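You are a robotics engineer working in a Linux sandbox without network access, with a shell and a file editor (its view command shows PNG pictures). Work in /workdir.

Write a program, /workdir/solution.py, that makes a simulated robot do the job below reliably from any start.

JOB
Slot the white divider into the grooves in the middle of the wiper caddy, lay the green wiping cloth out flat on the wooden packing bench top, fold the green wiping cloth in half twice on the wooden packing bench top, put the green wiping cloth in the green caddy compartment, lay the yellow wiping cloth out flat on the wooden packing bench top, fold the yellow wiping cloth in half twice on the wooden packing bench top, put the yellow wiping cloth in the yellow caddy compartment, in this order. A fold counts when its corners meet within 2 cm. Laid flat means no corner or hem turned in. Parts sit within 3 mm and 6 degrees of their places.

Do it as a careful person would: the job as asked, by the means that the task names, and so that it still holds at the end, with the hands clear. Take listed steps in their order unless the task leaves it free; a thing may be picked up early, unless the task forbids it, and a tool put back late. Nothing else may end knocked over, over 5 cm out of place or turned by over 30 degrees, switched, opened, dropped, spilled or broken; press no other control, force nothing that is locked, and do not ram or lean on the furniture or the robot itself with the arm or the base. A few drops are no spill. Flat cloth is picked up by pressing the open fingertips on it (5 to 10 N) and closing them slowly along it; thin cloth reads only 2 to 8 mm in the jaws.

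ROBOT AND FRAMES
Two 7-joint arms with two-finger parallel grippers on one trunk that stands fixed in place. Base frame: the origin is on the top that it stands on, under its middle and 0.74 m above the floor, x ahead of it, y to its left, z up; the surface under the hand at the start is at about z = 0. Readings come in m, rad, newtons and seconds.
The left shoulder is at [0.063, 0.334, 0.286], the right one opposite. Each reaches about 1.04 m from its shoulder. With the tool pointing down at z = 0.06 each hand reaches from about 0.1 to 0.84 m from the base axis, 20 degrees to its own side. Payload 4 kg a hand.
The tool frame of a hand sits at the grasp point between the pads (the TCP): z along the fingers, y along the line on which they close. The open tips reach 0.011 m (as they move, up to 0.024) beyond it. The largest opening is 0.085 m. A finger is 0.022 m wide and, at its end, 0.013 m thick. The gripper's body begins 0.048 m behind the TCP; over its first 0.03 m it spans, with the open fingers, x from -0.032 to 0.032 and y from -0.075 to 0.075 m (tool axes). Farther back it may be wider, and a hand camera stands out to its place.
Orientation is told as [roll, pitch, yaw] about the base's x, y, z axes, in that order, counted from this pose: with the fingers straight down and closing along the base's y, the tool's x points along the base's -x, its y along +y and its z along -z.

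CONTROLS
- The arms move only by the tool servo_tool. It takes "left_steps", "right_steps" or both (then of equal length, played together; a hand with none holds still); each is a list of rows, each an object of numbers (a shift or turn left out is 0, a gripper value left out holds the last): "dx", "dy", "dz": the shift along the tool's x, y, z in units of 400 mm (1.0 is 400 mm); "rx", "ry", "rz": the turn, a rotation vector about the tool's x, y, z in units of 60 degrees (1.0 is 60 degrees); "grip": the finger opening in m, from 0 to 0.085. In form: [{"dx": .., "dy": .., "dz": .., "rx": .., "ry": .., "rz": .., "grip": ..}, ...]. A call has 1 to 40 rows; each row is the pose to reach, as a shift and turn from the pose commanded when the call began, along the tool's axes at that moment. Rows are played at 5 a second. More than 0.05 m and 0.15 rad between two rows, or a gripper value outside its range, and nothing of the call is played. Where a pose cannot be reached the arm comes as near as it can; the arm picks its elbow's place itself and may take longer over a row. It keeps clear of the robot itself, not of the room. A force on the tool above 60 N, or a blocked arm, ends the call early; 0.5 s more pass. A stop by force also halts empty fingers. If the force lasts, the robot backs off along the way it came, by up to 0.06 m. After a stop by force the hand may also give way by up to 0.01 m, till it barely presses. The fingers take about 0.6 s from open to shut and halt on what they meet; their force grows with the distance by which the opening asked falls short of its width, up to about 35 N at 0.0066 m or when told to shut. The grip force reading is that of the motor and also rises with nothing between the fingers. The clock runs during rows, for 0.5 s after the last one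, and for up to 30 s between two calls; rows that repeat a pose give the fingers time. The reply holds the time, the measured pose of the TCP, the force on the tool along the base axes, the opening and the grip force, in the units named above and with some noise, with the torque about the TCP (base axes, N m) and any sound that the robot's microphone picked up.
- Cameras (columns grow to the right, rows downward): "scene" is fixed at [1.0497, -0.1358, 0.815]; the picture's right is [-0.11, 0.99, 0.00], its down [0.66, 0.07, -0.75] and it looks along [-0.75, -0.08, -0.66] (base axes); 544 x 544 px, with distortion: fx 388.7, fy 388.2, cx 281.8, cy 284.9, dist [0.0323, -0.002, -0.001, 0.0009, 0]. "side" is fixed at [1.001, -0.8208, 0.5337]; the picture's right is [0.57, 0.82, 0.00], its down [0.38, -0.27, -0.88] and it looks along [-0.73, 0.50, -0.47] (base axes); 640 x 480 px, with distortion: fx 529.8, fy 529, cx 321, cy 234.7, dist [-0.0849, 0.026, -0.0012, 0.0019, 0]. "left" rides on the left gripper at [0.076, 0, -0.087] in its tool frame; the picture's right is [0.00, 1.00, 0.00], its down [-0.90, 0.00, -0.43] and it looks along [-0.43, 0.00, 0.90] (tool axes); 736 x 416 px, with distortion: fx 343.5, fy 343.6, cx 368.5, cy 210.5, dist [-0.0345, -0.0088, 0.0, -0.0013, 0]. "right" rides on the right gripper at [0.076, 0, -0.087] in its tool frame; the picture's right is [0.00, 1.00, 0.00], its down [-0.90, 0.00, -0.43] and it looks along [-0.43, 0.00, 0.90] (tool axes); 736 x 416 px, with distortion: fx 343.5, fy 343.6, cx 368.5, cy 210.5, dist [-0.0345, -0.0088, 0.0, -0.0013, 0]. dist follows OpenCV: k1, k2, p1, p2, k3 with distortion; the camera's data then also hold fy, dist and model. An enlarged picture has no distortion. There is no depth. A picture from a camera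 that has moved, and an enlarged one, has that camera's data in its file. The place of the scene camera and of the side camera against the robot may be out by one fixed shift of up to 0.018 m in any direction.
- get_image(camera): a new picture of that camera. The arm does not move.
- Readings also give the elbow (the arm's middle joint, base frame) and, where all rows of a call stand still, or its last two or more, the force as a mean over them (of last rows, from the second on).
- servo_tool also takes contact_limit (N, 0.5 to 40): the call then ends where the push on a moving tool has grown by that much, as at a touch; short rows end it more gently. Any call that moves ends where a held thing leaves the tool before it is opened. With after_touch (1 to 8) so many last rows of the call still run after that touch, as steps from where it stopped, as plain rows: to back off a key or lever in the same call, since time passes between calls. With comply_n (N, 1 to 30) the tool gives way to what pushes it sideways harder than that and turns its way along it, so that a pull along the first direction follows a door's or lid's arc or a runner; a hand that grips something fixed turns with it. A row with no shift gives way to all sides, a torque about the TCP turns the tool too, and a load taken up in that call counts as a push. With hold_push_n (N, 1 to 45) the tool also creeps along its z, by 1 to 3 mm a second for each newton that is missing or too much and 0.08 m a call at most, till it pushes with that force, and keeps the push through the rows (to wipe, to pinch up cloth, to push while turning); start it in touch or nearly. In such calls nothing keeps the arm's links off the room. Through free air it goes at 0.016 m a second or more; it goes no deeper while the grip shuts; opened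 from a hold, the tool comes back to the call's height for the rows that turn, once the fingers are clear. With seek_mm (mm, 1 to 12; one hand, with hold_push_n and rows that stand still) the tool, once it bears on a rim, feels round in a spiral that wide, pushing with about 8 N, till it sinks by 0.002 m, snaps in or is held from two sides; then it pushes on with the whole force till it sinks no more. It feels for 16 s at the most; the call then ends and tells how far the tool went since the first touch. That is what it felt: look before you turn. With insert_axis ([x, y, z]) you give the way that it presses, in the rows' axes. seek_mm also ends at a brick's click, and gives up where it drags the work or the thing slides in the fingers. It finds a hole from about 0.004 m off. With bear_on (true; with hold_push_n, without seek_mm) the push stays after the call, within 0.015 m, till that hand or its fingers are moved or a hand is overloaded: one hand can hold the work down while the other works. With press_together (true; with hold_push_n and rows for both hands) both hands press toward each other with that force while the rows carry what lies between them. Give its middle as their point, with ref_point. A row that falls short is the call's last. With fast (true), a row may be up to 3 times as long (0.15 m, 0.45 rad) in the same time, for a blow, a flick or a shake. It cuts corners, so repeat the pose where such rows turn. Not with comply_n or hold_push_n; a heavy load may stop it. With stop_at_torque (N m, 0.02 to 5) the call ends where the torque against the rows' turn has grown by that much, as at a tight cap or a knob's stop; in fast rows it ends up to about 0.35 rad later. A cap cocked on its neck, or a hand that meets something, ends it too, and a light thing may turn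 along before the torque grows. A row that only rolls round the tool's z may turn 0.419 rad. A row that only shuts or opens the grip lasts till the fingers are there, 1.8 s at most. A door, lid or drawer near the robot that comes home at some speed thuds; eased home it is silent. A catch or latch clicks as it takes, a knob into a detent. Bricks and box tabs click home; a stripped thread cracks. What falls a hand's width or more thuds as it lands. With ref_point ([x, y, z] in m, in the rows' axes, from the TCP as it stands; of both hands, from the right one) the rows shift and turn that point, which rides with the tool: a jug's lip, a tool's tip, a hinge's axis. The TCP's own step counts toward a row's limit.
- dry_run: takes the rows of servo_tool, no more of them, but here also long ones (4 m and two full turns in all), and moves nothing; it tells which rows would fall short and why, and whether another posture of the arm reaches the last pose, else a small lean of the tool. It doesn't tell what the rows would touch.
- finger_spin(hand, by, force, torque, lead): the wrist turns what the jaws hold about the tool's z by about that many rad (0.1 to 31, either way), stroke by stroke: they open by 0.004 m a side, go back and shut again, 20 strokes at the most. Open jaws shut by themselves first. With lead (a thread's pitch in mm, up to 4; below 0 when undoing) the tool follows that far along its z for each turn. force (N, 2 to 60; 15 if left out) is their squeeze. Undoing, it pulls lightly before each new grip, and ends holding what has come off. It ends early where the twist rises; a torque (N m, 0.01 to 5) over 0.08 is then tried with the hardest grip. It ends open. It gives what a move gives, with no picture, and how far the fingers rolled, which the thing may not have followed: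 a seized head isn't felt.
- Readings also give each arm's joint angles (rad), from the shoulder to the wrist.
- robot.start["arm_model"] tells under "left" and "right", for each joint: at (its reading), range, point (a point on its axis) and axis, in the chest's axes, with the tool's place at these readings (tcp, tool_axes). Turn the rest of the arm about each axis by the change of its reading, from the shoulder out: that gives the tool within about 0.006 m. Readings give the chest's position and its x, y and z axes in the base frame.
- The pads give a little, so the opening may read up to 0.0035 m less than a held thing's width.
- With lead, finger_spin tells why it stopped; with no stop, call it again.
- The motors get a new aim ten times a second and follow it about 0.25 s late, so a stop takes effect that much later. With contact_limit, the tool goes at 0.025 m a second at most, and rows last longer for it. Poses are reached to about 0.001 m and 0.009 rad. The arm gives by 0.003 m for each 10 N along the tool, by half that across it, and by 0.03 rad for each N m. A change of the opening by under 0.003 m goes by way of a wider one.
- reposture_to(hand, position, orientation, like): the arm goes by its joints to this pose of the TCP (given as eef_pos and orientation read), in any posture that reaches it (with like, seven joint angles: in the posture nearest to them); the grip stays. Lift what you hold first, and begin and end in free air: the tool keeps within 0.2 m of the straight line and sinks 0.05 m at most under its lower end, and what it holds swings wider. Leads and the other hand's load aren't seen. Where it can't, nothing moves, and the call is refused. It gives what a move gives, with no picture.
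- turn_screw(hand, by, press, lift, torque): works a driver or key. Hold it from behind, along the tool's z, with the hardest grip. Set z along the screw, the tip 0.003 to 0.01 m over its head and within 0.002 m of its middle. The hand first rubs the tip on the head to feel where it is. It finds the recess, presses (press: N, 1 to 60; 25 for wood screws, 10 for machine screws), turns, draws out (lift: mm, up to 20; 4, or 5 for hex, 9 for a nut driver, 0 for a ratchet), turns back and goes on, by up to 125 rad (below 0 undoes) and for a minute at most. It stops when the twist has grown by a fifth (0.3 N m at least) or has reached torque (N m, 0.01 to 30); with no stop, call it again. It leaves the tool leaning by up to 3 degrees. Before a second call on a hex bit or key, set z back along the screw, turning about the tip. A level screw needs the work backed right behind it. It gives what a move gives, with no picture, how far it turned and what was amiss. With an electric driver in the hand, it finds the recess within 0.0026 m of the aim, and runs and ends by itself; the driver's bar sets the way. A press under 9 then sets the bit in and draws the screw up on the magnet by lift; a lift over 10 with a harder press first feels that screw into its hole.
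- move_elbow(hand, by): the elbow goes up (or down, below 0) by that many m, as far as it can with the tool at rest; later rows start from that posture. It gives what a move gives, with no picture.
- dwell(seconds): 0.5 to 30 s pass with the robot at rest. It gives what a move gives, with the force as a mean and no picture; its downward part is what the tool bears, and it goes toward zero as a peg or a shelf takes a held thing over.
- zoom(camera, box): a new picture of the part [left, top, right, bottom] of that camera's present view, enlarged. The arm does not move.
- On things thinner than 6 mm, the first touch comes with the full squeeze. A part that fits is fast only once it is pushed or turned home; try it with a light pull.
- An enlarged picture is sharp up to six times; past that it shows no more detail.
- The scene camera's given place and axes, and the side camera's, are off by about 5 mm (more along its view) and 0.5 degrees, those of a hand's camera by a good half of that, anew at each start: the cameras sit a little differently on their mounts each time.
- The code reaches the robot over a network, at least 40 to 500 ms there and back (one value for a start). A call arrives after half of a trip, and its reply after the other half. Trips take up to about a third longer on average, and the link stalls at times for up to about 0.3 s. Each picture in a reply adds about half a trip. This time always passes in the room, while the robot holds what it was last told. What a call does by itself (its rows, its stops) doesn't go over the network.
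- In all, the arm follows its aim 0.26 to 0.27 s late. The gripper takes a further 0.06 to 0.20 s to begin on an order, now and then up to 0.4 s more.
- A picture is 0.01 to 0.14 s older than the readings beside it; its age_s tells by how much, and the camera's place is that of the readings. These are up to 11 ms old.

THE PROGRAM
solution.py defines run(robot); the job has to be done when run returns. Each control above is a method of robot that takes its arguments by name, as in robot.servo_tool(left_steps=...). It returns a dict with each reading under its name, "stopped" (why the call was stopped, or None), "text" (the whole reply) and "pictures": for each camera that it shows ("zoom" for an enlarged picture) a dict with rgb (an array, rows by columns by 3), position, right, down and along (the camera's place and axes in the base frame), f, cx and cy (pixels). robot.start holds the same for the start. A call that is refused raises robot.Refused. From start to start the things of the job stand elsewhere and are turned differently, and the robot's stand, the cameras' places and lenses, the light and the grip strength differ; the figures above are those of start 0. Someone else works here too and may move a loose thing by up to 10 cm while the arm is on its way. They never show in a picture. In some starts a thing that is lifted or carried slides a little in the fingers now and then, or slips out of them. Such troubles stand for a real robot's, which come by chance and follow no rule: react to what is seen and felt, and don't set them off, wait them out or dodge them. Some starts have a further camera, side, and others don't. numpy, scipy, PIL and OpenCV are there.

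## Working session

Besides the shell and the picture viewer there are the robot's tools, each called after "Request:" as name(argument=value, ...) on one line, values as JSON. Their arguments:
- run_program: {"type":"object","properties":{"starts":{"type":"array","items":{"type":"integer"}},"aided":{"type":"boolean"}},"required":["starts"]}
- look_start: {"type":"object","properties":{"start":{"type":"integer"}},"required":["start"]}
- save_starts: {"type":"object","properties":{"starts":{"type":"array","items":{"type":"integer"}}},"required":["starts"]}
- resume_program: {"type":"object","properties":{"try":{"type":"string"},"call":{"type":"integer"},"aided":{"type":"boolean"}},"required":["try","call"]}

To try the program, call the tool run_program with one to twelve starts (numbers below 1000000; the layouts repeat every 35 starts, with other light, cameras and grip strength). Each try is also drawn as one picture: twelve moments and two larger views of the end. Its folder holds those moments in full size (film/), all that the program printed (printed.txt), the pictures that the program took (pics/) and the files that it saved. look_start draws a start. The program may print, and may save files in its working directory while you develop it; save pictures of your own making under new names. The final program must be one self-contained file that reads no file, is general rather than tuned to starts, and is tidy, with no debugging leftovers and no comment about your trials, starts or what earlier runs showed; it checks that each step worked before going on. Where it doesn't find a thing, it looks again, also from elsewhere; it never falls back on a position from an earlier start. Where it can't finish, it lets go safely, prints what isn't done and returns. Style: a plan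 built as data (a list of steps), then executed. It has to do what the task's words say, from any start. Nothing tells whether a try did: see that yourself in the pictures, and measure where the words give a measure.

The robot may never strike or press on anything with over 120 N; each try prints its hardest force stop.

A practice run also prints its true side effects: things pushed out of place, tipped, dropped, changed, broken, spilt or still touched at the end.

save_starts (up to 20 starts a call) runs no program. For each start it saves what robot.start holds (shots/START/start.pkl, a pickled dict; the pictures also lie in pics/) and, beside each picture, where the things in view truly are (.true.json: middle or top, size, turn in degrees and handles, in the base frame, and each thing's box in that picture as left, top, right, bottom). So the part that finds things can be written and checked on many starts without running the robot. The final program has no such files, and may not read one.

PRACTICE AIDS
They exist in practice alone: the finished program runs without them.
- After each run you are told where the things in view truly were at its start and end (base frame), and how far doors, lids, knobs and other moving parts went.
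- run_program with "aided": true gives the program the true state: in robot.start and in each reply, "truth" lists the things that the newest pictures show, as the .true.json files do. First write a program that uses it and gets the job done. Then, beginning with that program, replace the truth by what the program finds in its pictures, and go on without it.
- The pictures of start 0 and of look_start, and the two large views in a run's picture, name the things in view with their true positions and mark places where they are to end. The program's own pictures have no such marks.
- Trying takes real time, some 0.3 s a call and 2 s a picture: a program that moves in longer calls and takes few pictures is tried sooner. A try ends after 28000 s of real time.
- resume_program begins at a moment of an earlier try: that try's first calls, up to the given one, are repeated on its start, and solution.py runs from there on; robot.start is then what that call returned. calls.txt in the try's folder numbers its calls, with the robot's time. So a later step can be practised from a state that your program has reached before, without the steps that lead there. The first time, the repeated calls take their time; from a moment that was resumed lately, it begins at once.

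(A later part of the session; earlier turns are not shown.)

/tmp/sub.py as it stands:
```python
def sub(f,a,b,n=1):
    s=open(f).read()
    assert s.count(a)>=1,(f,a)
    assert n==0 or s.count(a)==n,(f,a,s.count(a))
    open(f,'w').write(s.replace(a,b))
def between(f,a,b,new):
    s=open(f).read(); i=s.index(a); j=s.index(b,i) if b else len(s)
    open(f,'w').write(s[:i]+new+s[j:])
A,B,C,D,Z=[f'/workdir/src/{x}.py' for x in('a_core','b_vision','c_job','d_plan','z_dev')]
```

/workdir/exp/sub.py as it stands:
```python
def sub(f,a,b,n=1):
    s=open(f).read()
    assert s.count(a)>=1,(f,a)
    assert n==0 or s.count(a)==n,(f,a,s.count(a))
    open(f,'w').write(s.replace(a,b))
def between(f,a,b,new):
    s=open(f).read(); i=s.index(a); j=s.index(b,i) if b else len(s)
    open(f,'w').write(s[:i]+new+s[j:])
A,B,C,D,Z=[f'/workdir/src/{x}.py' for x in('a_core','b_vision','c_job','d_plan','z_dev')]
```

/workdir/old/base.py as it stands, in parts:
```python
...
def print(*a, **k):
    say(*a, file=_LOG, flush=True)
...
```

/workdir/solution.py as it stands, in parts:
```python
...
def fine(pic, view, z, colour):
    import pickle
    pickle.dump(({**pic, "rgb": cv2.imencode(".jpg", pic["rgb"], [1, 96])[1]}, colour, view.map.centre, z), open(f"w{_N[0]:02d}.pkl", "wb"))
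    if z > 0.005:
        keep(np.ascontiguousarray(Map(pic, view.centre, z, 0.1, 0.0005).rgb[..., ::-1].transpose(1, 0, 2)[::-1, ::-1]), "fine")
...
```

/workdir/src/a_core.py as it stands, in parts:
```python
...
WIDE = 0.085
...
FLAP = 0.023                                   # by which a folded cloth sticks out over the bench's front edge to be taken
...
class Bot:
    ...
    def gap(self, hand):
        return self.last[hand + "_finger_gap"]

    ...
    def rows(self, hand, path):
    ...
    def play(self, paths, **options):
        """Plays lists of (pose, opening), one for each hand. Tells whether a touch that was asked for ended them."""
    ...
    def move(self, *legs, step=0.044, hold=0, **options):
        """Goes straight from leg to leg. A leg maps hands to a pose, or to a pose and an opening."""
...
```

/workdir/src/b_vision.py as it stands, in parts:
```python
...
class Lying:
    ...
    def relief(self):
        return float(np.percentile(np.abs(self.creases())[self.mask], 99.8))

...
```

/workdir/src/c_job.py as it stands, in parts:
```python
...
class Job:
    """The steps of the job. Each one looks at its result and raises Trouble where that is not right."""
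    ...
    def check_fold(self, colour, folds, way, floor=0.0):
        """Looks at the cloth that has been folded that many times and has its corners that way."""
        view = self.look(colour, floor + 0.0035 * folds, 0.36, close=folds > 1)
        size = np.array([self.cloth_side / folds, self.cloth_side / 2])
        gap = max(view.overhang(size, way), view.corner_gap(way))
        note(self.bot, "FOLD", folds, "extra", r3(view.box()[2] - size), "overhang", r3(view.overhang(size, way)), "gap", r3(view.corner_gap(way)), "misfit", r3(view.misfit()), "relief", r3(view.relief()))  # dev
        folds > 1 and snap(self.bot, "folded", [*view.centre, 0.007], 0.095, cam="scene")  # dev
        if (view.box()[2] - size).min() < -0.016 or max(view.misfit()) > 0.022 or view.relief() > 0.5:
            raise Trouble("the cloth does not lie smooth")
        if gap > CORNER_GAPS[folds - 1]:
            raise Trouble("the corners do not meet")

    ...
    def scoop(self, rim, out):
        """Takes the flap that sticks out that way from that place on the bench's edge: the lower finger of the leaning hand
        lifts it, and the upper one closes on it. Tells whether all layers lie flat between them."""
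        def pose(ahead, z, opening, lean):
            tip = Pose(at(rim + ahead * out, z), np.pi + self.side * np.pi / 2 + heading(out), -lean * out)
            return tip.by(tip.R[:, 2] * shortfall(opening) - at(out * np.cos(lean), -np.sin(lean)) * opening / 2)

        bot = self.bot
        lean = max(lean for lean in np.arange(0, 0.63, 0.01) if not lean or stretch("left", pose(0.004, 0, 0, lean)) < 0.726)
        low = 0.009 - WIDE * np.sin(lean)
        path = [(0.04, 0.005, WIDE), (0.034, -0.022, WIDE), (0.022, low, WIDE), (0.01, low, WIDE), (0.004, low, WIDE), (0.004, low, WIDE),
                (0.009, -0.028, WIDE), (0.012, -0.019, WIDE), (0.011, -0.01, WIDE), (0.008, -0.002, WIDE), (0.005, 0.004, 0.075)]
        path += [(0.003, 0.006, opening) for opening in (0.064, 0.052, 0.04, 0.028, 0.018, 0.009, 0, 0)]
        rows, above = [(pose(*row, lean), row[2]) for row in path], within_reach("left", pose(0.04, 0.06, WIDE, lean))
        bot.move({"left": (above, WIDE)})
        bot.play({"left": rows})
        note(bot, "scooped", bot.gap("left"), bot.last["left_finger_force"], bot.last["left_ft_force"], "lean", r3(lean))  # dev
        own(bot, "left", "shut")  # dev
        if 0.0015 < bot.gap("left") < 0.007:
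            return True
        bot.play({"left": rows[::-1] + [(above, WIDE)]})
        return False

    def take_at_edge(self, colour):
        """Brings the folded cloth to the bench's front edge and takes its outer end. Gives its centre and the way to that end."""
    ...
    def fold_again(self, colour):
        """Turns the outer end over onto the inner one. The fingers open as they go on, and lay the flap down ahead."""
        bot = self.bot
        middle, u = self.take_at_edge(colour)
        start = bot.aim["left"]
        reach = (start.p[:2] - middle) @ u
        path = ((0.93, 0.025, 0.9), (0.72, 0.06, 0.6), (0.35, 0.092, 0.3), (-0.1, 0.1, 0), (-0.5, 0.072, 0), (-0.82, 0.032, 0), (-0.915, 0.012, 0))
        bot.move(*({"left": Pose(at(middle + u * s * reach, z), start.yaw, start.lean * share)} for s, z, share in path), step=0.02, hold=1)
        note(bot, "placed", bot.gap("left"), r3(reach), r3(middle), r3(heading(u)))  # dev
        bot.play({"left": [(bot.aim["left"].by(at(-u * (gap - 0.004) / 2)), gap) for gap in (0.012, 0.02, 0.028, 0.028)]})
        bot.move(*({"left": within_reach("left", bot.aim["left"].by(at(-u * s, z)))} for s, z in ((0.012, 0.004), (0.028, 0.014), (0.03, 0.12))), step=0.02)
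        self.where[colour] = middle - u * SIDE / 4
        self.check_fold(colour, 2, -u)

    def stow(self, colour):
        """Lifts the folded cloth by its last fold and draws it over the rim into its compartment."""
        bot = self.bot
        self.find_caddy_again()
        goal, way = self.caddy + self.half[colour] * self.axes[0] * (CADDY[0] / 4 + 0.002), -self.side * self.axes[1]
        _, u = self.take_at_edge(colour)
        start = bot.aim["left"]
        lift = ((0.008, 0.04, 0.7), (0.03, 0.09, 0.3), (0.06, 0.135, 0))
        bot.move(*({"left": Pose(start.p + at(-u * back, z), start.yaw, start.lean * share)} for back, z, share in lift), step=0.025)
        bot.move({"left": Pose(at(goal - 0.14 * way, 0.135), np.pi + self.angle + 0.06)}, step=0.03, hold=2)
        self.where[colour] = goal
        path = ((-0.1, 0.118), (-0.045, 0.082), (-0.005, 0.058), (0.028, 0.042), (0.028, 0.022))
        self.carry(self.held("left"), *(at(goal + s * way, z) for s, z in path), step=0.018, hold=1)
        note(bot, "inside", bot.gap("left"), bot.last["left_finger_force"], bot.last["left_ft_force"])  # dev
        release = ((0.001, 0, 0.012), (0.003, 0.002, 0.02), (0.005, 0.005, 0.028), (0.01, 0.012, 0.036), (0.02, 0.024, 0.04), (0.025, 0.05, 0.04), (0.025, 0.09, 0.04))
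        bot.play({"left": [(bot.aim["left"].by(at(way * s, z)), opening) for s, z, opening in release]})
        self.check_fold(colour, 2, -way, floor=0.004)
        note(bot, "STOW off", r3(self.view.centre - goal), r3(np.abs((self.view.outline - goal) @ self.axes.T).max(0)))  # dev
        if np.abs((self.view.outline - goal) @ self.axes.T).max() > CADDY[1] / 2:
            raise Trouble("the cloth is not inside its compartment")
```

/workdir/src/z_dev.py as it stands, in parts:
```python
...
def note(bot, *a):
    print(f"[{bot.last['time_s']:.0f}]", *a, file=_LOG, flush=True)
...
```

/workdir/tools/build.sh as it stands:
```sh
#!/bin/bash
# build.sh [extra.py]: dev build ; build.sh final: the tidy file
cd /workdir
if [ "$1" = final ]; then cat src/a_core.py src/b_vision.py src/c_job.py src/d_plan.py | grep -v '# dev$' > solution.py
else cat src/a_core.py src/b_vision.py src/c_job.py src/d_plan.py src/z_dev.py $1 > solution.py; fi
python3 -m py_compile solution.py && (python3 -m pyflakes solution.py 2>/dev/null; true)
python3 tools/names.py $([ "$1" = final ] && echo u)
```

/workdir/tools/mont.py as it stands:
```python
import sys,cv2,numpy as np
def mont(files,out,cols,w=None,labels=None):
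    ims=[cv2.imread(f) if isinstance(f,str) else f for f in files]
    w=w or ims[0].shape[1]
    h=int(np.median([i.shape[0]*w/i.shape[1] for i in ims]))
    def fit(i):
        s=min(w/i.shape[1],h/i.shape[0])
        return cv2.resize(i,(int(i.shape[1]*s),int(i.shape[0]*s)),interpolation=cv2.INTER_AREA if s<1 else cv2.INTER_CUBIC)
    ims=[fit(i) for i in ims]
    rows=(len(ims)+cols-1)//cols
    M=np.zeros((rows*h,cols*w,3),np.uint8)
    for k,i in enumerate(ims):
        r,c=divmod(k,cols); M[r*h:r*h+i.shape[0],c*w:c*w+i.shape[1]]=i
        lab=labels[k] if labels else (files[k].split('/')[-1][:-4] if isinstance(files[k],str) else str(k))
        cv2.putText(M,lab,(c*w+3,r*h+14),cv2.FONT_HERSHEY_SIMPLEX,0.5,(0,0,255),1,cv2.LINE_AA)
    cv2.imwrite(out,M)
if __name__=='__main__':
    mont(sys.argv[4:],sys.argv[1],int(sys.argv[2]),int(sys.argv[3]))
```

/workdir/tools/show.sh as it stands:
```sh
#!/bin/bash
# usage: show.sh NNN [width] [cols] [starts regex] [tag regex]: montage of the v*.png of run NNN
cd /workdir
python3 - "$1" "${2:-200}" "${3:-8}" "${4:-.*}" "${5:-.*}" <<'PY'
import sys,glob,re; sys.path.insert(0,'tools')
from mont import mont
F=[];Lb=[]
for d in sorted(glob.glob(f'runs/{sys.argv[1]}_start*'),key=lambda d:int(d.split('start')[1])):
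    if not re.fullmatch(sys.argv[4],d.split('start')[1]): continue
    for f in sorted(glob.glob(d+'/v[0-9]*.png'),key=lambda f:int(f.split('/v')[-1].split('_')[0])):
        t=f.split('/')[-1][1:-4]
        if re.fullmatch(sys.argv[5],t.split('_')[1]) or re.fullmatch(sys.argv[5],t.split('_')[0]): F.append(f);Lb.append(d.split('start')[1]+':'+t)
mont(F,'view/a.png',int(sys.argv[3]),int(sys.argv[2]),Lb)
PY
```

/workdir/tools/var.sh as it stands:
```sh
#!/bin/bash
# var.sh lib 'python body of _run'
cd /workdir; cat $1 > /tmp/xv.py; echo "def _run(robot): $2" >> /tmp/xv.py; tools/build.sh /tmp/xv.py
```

View /workdir/view/a.png

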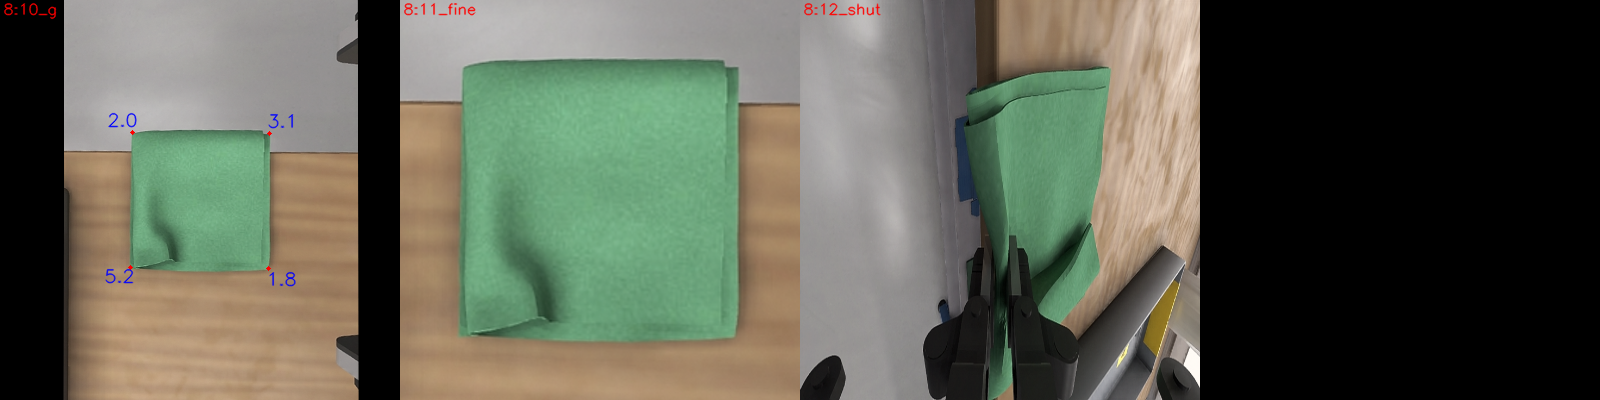

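```bash
cd /workdir; cat > /tmp/e1.py <<'EOF'
exec(open('/tmp/sub.py').read())
sub(C,'''        bot.play({"left": rows})
        note(bot, "scooped"''','''        bot.play({"left": rows})
        if bot.gap("left") > 0.005:
            bot.move({"left": (bot.aim["left"], 0)}, hold=2)
        note(bot, "scooped"''')
sub(C,'''0.0015 < bot.gap("left") < 0.007:''','''0.0015 < bot.gap("left") < 0.009:''')
sub(C,'''        bot.play({"left": rows[::-1] + [(above, WIDE)]})
''','''        bot.play({"left": rows[::-1]})
        bot.move({"left": above})
''')
sub(C,"view.relief() > 0.5:","view.relief() > 0.25 + 0.25 * folds:")
EOF
python3 /tmp/e1.py; tools/var.sh /tmp/xi.py 'go(robot, -1)'
```

```text
undefined set() {'brink'}
```

Request:
resume_program(try="048_start8", call=43)

```text
start 8: the program ran to its end; ended at 276 s after 75 calls; force stops 0; side effects: none; picture: runs/108_start8/film.png
truly, at the start (base frame, m): white divider middle [0.415, 0.525, 0.018], turned 48.0 degrees; green wiping cloth middle [0.404, -0.317, 0.016]; wooden packing bench top top [0.17, 0.175, 0.0], turned -90.0 degrees; green caddy compartment top [0.44, 0.315, 0.004], turned 90.0 degrees; yellow wiping cloth middle [0.132, -0.185, 0.021]; yellow caddy compartment top [0.25, 0.315, 0.004], turned 90.0 degrees; wiper caddy middle [0.345, 0.315, 0.02], turned 90.0 degrees
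truly, at the end (base frame, m): white divider middle [0.415, 0.525, 0.018], turned 48.0 degrees; green wiping cloth middle [0.251, 0.317, 0.008]; wooden packing bench top top [0.17, 0.175, 0.0], turned -90.0 degrees; green caddy compartment top [0.44, 0.315, 0.004], turned 90.0 degrees; yellow wiping cloth middle [0.132, -0.185, 0.021]; yellow caddy compartment top [0.25, 0.315, 0.004], turned 90.0 degrees; wiper caddy middle [0.345, 0.315, 0.02], turned 90.0 degrees
truly, parts that move: blue sample box left side turns from 90 (shut) to 0 (open) degrees: 0 at the start, 0 to 0 on the way, 0 at the end
EXC Trouble('the corners do not meet')
```

```bash
cd /workdir; cut -c1-200 runs/108_start8/log.txt; ls runs/108_start8 | grep '^v'; tools/show.sh 108 400 4 '.*' '(0?[4-9]|1[0-9]|2[0-9])'
```

```text
[109] look 1 g area 0.963 at [0.401, 0.046] flaws [0.8, 1.6, 1.6, 2.5] hems [1.9] box [0.27, 0.273] misfit [0.017, 0.007] relief 0.25
[109] IRON right [-0.996, -0.085] 0.08
[116] spread [(-0.01, 6.6)]
[121] look 2 g area 0.993 at [0.36, 0.045] flaws [0.9, 1.6, 1.6, 1.8] hems [2.1] box [0.274, 0.273] misfit [0.005, 0.005] relief 0.08
[121] FLAT
[132] pinch [('l', [0.486, 0.054, 0.002], [0.01, -0.001], 0.0024), ('r', [0.238, 0.036, 0.002], [0.004, 0.002], 0.0021)]
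[146] look 3 g area 0.516 at [0.424, 0.089] flaws [1.8, 2.0, 2.0, 2.5] hems [2.9] box [0.278, 0.138] misfit [0.006, 0.004] relief 0.09
[146] FOLD 1 extra [0.004, 0.002] overhang 0.004 gap 0.01 misfit [0.006, 0.004] relief 0.093
[146] EDGE 0.568 0.567 off [-0.028, -0.001] 0.009 droop 0.0
[158] look 4 g area 0.510 at [0.451, 0.089] flaws [1.6, 1.8, 2.1, 2.3] hems [2.8] box [0.274, 0.138] misfit [0.007, 0.003] relief 0.14
[158] EDGE 0.568 0.567 off [0.0, -0.001] -0.008 droop 0.004
[169] scooped 0.0028 33.1 [0.7, -0.1, 2.6] lean 0.54
[173] placed 0.0028 0.119 [0.452, 0.089] -0.008
[183] look 6 g area 0.256 at [0.382, 0.089] flaws [1.7, 1.7, 2.0, 2.8] hems [6.3] box [0.139, 0.138] misfit [0.003, 0.004] relief 0.17
[183] FOLD 2 extra [0.002, 0.001] overhang 0.003 gap 0.0 misfit [0.003, 0.004] relief 0.168
[199] settle left [1.6, -0.7, 1.3, 2.1, 0.5, 1.2, 1.1] [-0.4, 0.1, 0.0, 2.1, 0.0, 1.0, 1.2] [-1.0, 0.1, -0.7, 2.1, -0.2, 1.1, 2.0]
[199] caddy [0.344, 0.315] -0.004
[199] EDGE 0.568 0.567 off [-0.14, -0.001] -0.01 droop 0.0
[214] settle left [0.9, 0.8, 0.5, 1.0, -0.1, 1.6, -2.0] [0.7, 0.7, 0.0, 1.0, 0.0, 1.4, -2.0] [0.7, 0.7, 0.1, 1.0, 0.1, 1.6, -2.2]
[214] look 9 g area 0.255 at [0.521, 0.089] flaws [1.4, 1.6, 2.0, 2.9] hems [6.0] box [0.139, 0.138] misfit [0.003, 0.004] relief 0.18
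[214] EDGE 0.568 0.567 off [-0.0, -0.001] 0.0 droop 0.0
[227] scooped 0.0095 31.8 [0.4, 0.7, 1.5] lean 0.54
[238] look 12 g area 0.226 at [0.528, 0.09] flaws [1.3, 1.6, 3.8, 4.1] hems [6.3] box [0.125, 0.137] misfit [0.005, 0.007] relief 0.22
[238] EDGE 0.568 0.567 off [0.014, 0.0] 0.0 droop 0.014
[249] look 14 g area 0.252 at [0.522, 0.091] flaws [1.5, 1.9, 2.4, 2.8] hems [6.1] box [0.137, 0.137] misfit [0.003, 0.005] relief 0.21
[249] EDGE 0.568 0.567 off [0.002, 0.001] 0.0 droop 0.002
[262] scooped 0.0089 31.2 [-0.5, 0.9, 1.4] lean 0.54
[272] inside 0.0088 30.2 [-0.5, 0.4, 0.5]
[275] look 17 g area 0.268 at [0.249, 0.319] flaws [1.4, 2.2, 3.8, 4.6] hems [6.5] box [0.14, 0.145] misfit [0.006, 0.007] relief 0.17
[275] FOLD 2 extra [0.004, 0.008] overhang 0.017 gap 0.022 misfit [0.006, 0.007] relief 0.174
Traceback (most recent call last):
  File "solution.py", line 1298, in run
    _run(robot)
    ~~~~^^^^^^^
  File "solution.py", line 1354, in _run
    def _run(robot): go(robot, -1)
                     ~~^^^^^^^^^^^
  File "solution.py", line 1353, in go
    job.half["green"] = half; job.stow("green")
                              ~~~~~~~~^^^^^^^^^
  File "solution.py", line 1217, in stow
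    self.check_fold(colour, 2, -way, floor=0.004)
    ~~~~~~~~~~~~~~~^^^^^^^^^^^^^^^^^^^^^^^^^^^^^^
  File "solution.py", line 1116, in check_fold
    raise Trouble("the corners do not meet")
<run_path>.Trouble: the corners do not meet

v01_g.png
v02_g.png
v03_g.png
v04_g.png
v05_shut.png
v06_g.png
v07_fine.png
v08_folded.png
v09_g.png
v10_fine.png
v11_shut.png
v12_g.png
v13_fine.png
v14_g.png
v15_fine.png
v16_shut.png
v17_g.png
v18_fine.png
v19_folded.png
```

View /workdir/view/a.png

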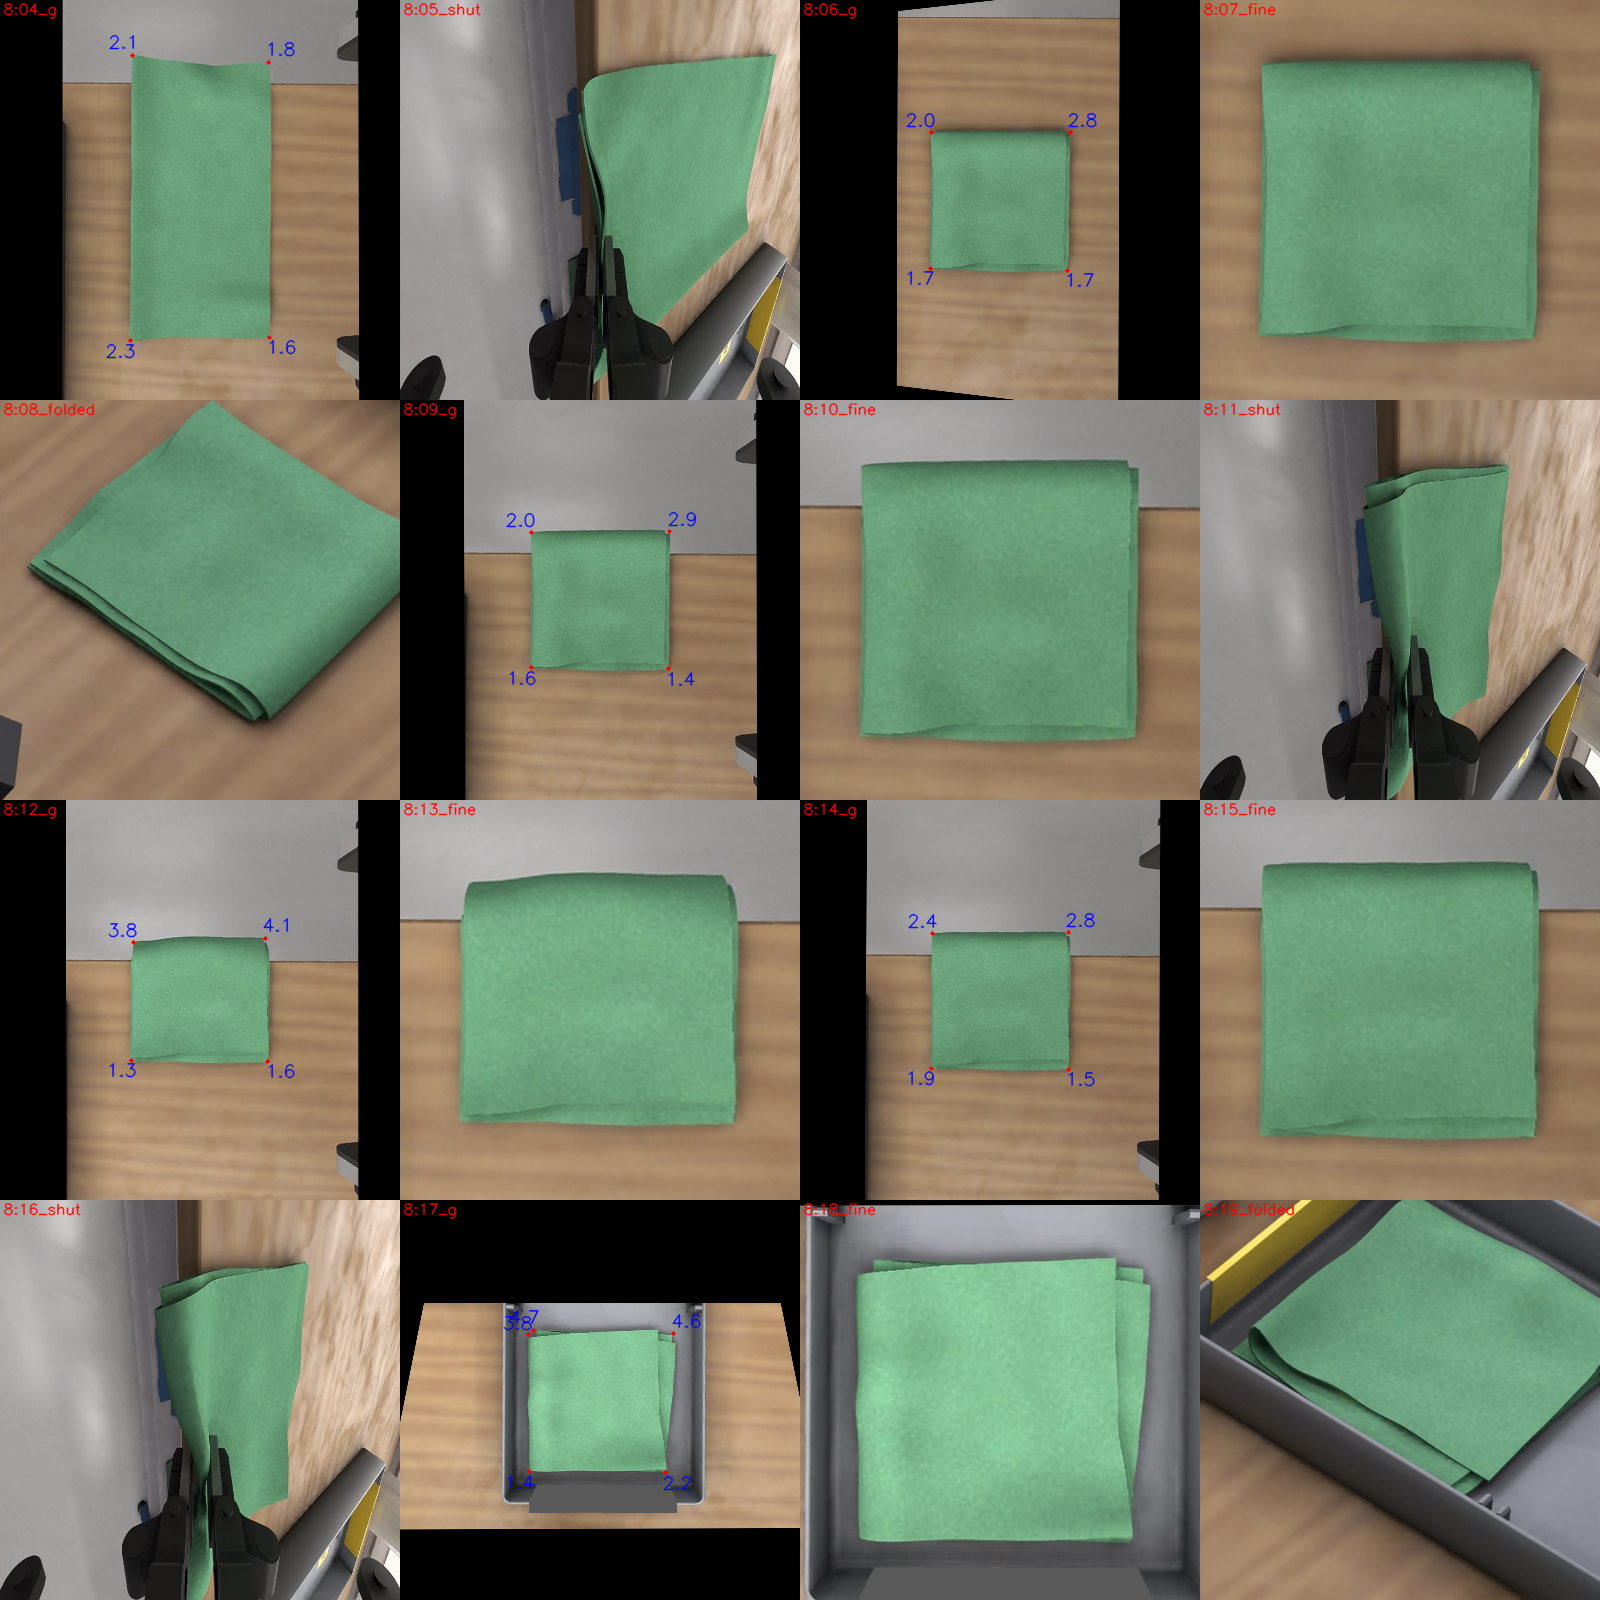

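```bash
cd /workdir; grep -h -E "scooped|EDGE|FOLD|inside|STOW" runs/106*/log.txt | cut -c1-160; sed -n '/def scoop/,/def take_at_edge/p' runs/106_start102/solution.py; grep -n "^FLAP" runs/106_start102/solution.py; grep -h "scooped" runs/10[0-5]*/log.txt runs/09*/log.txt| cut -c1-100
```

```text
[363] FOLD 1 extra [-0.009, 0.001] overhang 0.0 gap 0.012 misfit [0.013, 0.01] relief 0.325
[363] EDGE 0.57 0.573 off [-0.007, -0.001] 0.017
[331] FOLD 1 extra [-0.001, 0.003] overhang 0.002 gap 0.0 misfit [0.008, 0.005] relief 0.1
[331] EDGE 0.569 0.567 off [-0.003, -0.005] -0.008
[338] scooped 0.003 31.7 [-2.3, 0.1, 6.3] lean 0.62
[349] FOLD 2 extra [0.003, 0.002] overhang 0.003 gap 0.0 misfit [0.003, 0.004] relief 0.146
[361] EDGE 0.57 0.567 off [-0.139, -0.003] -0.01
[378] EDGE 0.569 0.567 off [-0.0, -0.001] 0.0
[385] scooped 0.0046 31.4 [-0.8, -0.2, 3.5] lean 0.62
[396] inside 0.0046 32.1 [-0.1, -0.3, 2.9]
[402] FOLD 2 extra [0.002, 0.004] overhang 0.006 gap 0.0 misfit [0.003, 0.004] relief 0.136
[402] STOW off [0.004, -0.008] [0.081, 0.083]
[217] FOLD 1 extra [-0.009, -0.002] overhang 0.0 gap 0.0 misfit [0.008, 0.004] relief 0.193
[217] EDGE 0.564 0.564 off [-0.006, -0.004] 0.0
[231] EDGE 0.564 0.564 off [-0.009, -0.001] 0.0
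    def scoop(self, rim, out):
        """Takes the flap that sticks out that way from that place on the bench's edge: the lower finger of the leaning hand
        lifts it, and the upper one closes on it. Tells whether all layers lie flat between them."""
        def pose(ahead, z, opening, lean):
            tip = Pose(at(rim + ahead * out, z), np.pi + self.side * np.pi / 2 + heading(out), -lean * out)
            return tip.by(tip.R[:, 2] * shortfall(opening) - at(out * np.cos(lean), -np.sin(lean)) * opening / 2)

        bot = self.bot
        lean = max(lean for lean in np.arange(0, 0.63, 0.01) if not lean or stretch("left", pose(0.004, 0, 0, lean)) < 0.726)
        low = 0.009 - WIDE * np.sin(lean)
        path = [(0.042, 0.005, WIDE), (0.036, -0.022, WIDE), (0.025, low, WIDE), (0.014, low, WIDE), (0.01, low, WIDE),
                (0.01, -0.026, WIDE), (0.01, -0.016, WIDE), (0.009, -0.006, WIDE), (0.007, 0.001, 0.075)]
        path += [(0.004, 0.005, opening) for opening in (0.064, 0.052, 0.04, 0.028, 0.018, 0.009, 0, 0)]
        rows, above = [(pose(*row, lean), row[2]) for row in path], within_reach("left", pose(0.04, 0.06, WIDE, lean))
        bot.move({"left": (above, WIDE)})
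        bot.play({"left": rows})
        note(bot, "scooped", bot.gap("left"), bot.last["left_finger_force"], bot.last["left_ft_force"], "lean", r3(lean))  # dev
        own(bot, "left", "shut")  # dev
        if 0.0015 < bot.gap("left") < 0.007:
            return True
        bot.play({"left": rows[::-1] + [(above, WIDE)]})
        return False

    def take_at_edge(self, colour):
28:FLAP = 0.028                                   # by which a folded cloth sticks out over the bench's front edge to be taken
[166] scooped 0.0022 32.8 [0.7, 0.6, -0.8]
[158] scooped 0.011 30.5 [-0.1, 0.2, -0.8]
[222] scooped 0.0043 32.4 [-1.2, 0.1, 4.5]
```

```bash
cd /workdir; ls runs/106_start102 | grep '^v' | tail -12; ls runs/108_start8/pics | tail -12; python3 - <<'EOF'
import cv2,glob,numpy as np
fs=[sorted(glob.glob('runs/106_start102/v*shut.png'))[-1],'runs/108_start8/v11_shut.png','runs/108_start8/v16_shut.png']
ims=[cv2.resize(cv2.imread(f)[150:400,110:310],None,fx=2.6,fy=2.6,interpolation=cv2.INTER_CUBIC) for f in fs]
cv2.imwrite('view/a.png',np.hstack(ims))
EOF
```

```text
v06_g.png
v07_g.png
v08_shut.png
v09_g.png
v10_fine.png
v11_folded.png
v12_g.png
v13_fine.png
v14_shut.png
v15_g.png
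v16_fine.png
v17_folded.png
125_zoom.json
125_zoom.png
131_zoom.json
131_zoom.png
136_zoom.json
136_zoom.png
142_zoom.json
142_zoom.png
149_zoom.json
149_zoom.png
150_zoom.json
150_zoom.png
```

View /workdir/view/a.png

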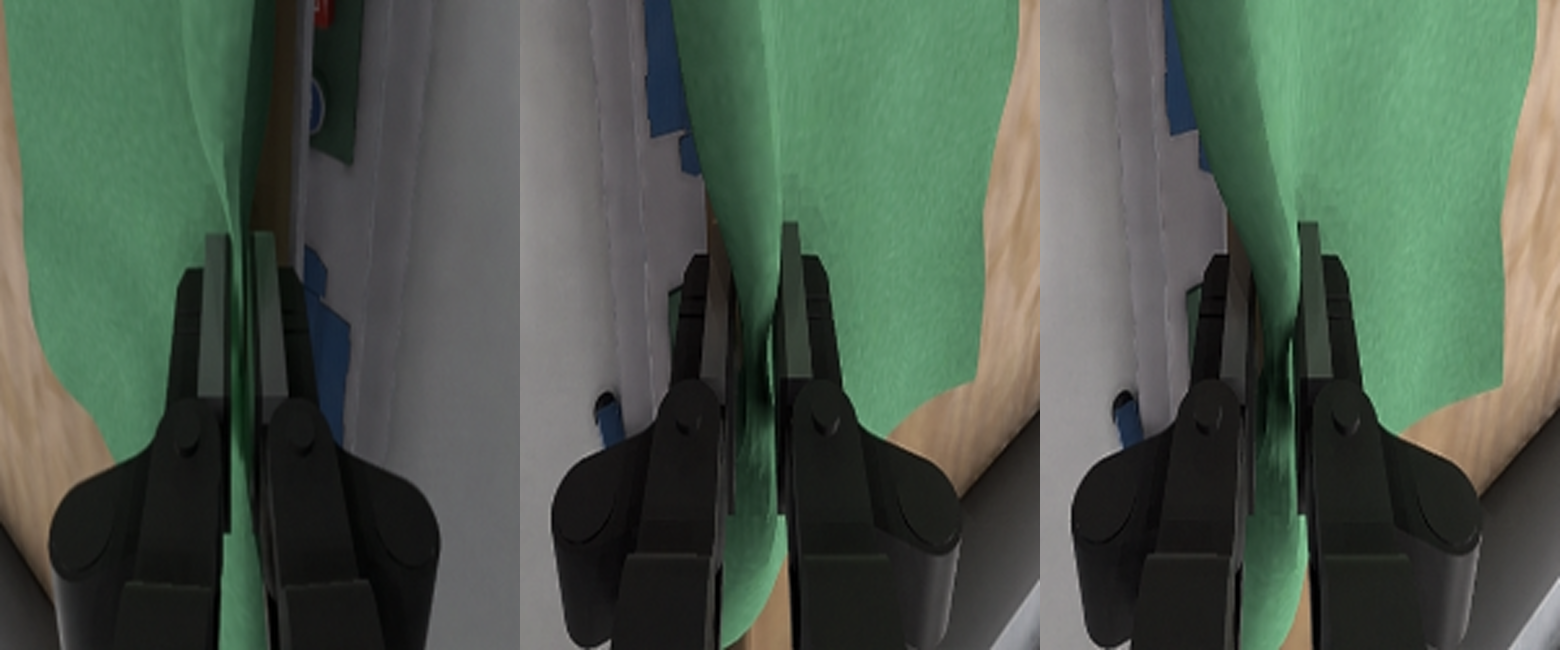

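```bash
cd /workdir; python3 - <<'EOF'
import cv2,glob,numpy as np
fs=sorted(glob.glob('runs/106_start102/v*fine.png'))+sorted(glob.glob('runs/105_*/v*fine.png'))+sorted(glob.glob('runs/104_*/v*fine.png'))
print(fs)
ims=[cv2.resize(cv2.imread(f),(400,400)) for f in fs][:8]
while len(ims)%4: ims.append(ims[0]*0)
cv2.imwrite('view/a.png',np.vstack([np.hstack(ims[i:i+4]) for i in range(0,len(ims),4)]))
EOF
grep -n "path = ((0.93" runs/106_start102/solution.py runs/105*/solution.py; grep -n FLAP src/*.py
```

```text
['runs/106_start102/v10_fine.png', 'runs/106_start102/v13_fine.png', 'runs/106_start102/v16_fine.png', 'runs/105_start8/v06_fine.png', 'runs/105_start8/v09_fine.png', 'runs/105_start8/v11_fine.png', 'runs/105_start8/v13_fine.png', 'runs/105_start8/v18_fine.png', 'runs/104_start8/v10_fine.png', 'runs/104_start8/v13_fine.png', 'runs/104_start8/v17_fine.png']
runs/106_start102/solution.py:1178:        path = ((0.93, 0.025, 0.9), (0.72, 0.06, 0.6), (0.35, 0.092, 0.3), (-0.1, 0.1, 0), (-0.5, 0.072, 0), (-0.82, 0.032, 0), (-0.905, 0.012, 0))
src/a_core.py:28:FLAP = 0.023                                   # by which a folded cloth sticks out over the bench's front edge to be taken
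src/c_job.py:541:            goal = np.array([edge + FLAP - size[0] / 2, self.lane])
```

View /workdir/view/a.png

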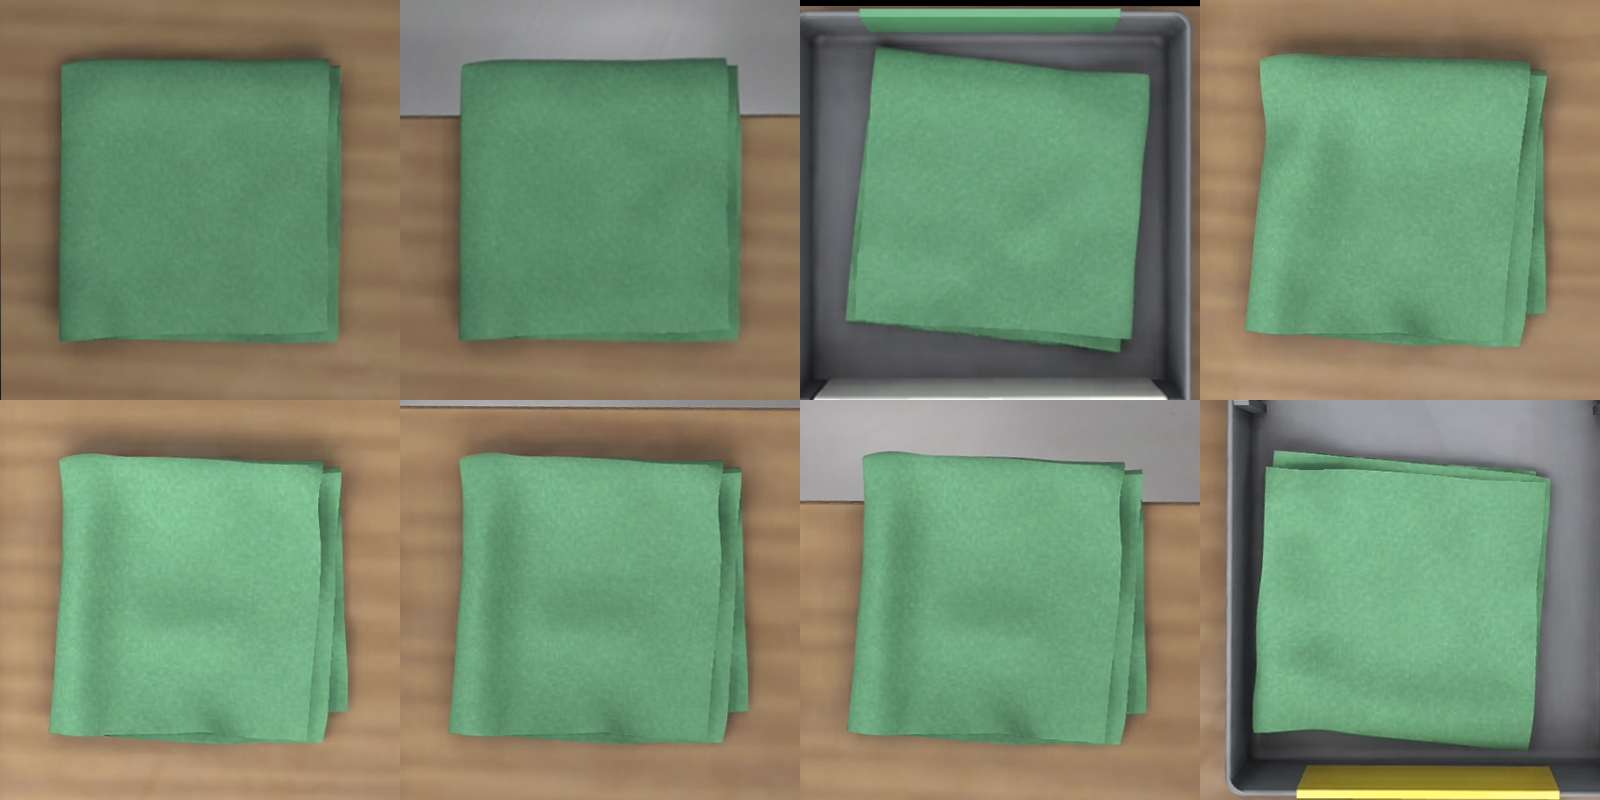

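```bash
cd /workdir; cat > /tmp/e1.py <<'EOF'
exec(open('/tmp/sub.py').read())
sub(A,'''FLAP = 0.023                                   # by which a folded cloth sticks out over the bench's front edge to be taken''',
'''FLAPS = (0.023, 0.029)                         # by which cloth folded once or twice sticks out over the bench's edge to be taken''')
sub(C,"def take_at_edge(self, colour):","def take_at_edge(self, colour, folds):")
sub(C,"edge + FLAP - size[0] / 2","edge + FLAPS[folds - 1] - size[0] / 2")
sub(C,"middle, u = self.take_at_edge(colour)","middle, u = self.take_at_edge(colour, 1)")
sub(C,"_, u = self.take_at_edge(colour)","_, u = self.take_at_edge(colour, 2)")
sub(C,'''0.0015 < bot.gap("left") < 0.009:''','''0.0015 < bot.gap("left") < 0.007:''')
sub(C,"(-0.915, 0.012, 0)","(-0.93, 0.012, 0)")
EOF
python3 /tmp/e1.py; sed -i '/^def go3/,/job.half\["green"\] = half; job.stow("green")$/d' /tmp/xi.py; tail -8 /tmp/xi.py; tools/var.sh /tmp/xi.py 'go(robot, -1)'
```

```text
    if f: feel(job, "right", -0.26)
    with suppress(Trouble): job.fold_again("green")
    job.half["green"] = half; job.stow("green")
def go(robot, half=1):
    job = setup(robot); job.lay_flat("green")
    with suppress(Trouble): job.fold_once("green")
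    with suppress(Trouble): job.fold_again("green")
    job.half["green"] = half; job.stow("green")
undefined set() set()
```

Request:
resume_program(try="048_start8", call=43)

```text
start 8: the program ran to its end; ended at 250 s after 60 calls; force stops 0; side effects: none; picture: runs/109_start8/film.png
truly, at the start (base frame, m): white divider middle [0.415, 0.525, 0.018], turned 48.0 degrees; green wiping cloth middle [0.404, -0.317, 0.016]; wooden packing bench top top [0.17, 0.175, 0.0], turned -90.0 degrees; green caddy compartment top [0.44, 0.315, 0.004], turned 90.0 degrees; yellow wiping cloth middle [0.132, -0.185, 0.021]; yellow caddy compartment top [0.25, 0.315, 0.004], turned 90.0 degrees; wiper caddy middle [0.345, 0.315, 0.02], turned 90.0 degrees
truly, at the end (base frame, m): white divider middle [0.415, 0.525, 0.018], turned 48.0 degrees; green wiping cloth middle [0.244, 0.318, 0.008]; wooden packing bench top top [0.17, 0.175, 0.0], turned -90.0 degrees; green caddy compartment top [0.44, 0.315, 0.004], turned 90.0 degrees; yellow wiping cloth middle [0.132, -0.185, 0.021]; yellow caddy compartment top [0.25, 0.315, 0.004], turned 90.0 degrees; wiper caddy middle [0.345, 0.315, 0.02], turned 90.0 degrees
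truly, parts that move: blue sample box left side turns from 90 (shut) to 0 (open) degrees: 0 at the start, 0 to 0 on the way, 0 at the end
```

```bash
cd /workdir; cut -c1-200 runs/109_start8/log.txt | tail -22; tools/show.sh 109 400 4 '.*' '(shut|fine|folded)'
```

```text
[123] FLAT
[140] pinch [('l', [0.487, 0.061, 0.002], [0.004, -0.002], 0.0022), ('r', [0.241, 0.038, 0.002], [0.004, -0.002], 0.0021)]
[155] look 3 g area 0.511 at [0.424, 0.088] flaws [1.7, 2.0, 2.8, 2.9] hems [3.0] box [0.277, 0.138] misfit [0.005, 0.004] relief 0.11
[155] FOLD 1 extra [0.004, 0.002] overhang 0.003 gap 0.0 misfit [0.005, 0.004] relief 0.107
[155] EDGE 0.567 0.567 off [-0.028, -0.002] -0.009 droop 0.0
[167] look 4 g area 0.508 at [0.449, 0.09] flaws [1.8, 2.0, 2.6, 2.6] hems [3.0] box [0.274, 0.138] misfit [0.007, 0.004] relief 0.15
[167] EDGE 0.568 0.567 off [-0.002, -0.001] -0.007 droop 0.003
[178] scooped 0.003 32.7 [-0.9, 0.2, 4.6] lean 0.54
[183] placed 0.003 0.12 [0.451, 0.089] -0.007
[192] look 6 g area 0.259 at [0.379, 0.088] flaws [1.8, 1.9, 2.6, 3.2] hems [6.8] box [0.141, 0.138] misfit [0.003, 0.004] relief 0.23
[192] FOLD 2 extra [0.004, 0.001] overhang 0.006 gap 0.004 misfit [0.003, 0.004] relief 0.227
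[209] settle left [1.6, -0.8, 1.3, 2.1, 0.5, 1.3, 1.1] [-0.4, 0.1, 0.0, 2.1, 0.0, 1.0, 1.2] [-1.0, 0.1, -0.6, 2.0, -0.2, 1.1, 2.0]
[209] caddy [0.344, 0.315] -0.004
[209] EDGE 0.567 0.567 off [-0.147, -0.002] -0.012 droop 0.0
[224] settle left [1.0, 0.8, 0.7, 1.0, -0.3, 1.6, -2.0] [0.7, 0.7, 0.0, 1.0, 0.0, 1.4, -1.9] [0.8, 0.7, 0.2, 1.0, 0.0, 1.6, -2.2]
[224] look 9 g area 0.257 at [0.525, 0.09] flaws [1.6, 2.0, 2.4, 3.4] hems [6.5] box [0.14, 0.138] misfit [0.004, 0.005] relief 0.16
[224] EDGE 0.568 0.567 off [-0.002, 0.0] 0.0 droop 0.001
[236] scooped 0.0049 21.0 [0.2, 0.5, 0.2] lean 0.54
[245] inside 0.0041 32.9 [0.1, 1.2, 0.6]
[249] look 12 g area 0.266 at [0.241, 0.321] flaws [1.8, 2.4, 2.7, 3.7] hems [5.9] box [0.14, 0.144] misfit [0.004, 0.006] relief 0.20
[249] FOLD 2 extra [0.004, 0.007] overhang 0.012 gap 0.0 misfit [0.004, 0.006] relief 0.202
[249] STOW off [-0.008, 0.005] [0.084, 0.08]
```

View /workdir/view/a.png

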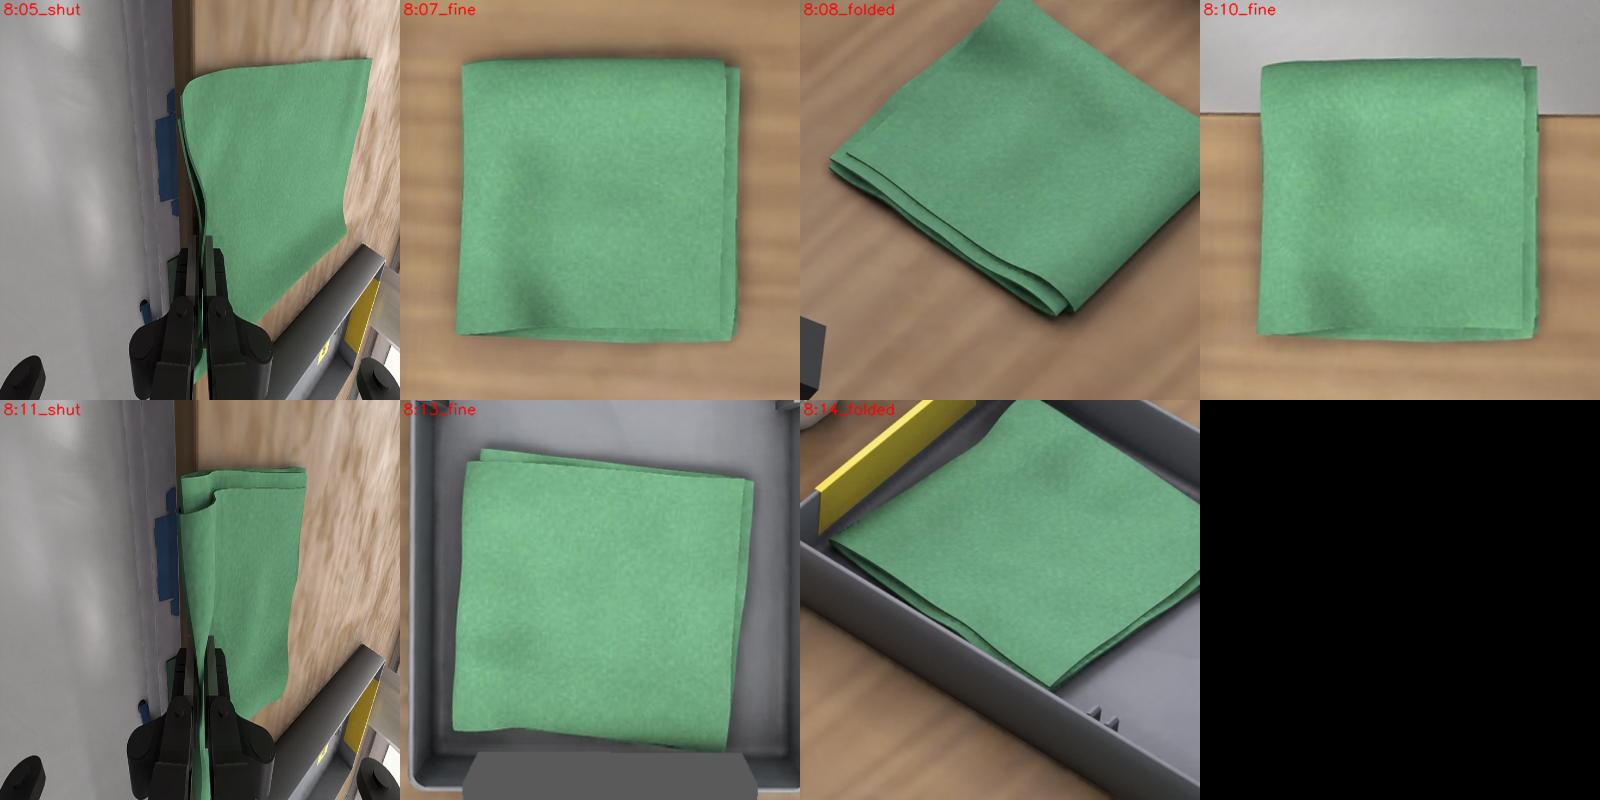

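```bash
cd /workdir; cat > /tmp/x5.py <<'EOF'
_look = Job.look
def _limited(self, *a, **k):
    if self.bot.last["time_s"] > LIMIT: raise SystemError("dev time limit")
    return _look(self, *a, **k)
Job.look = _limited
LIMIT = 1300
EOF
tools/build.sh /tmp/x5.py; cp -r src old/src_0310
```

```text
undefined set() set()
```

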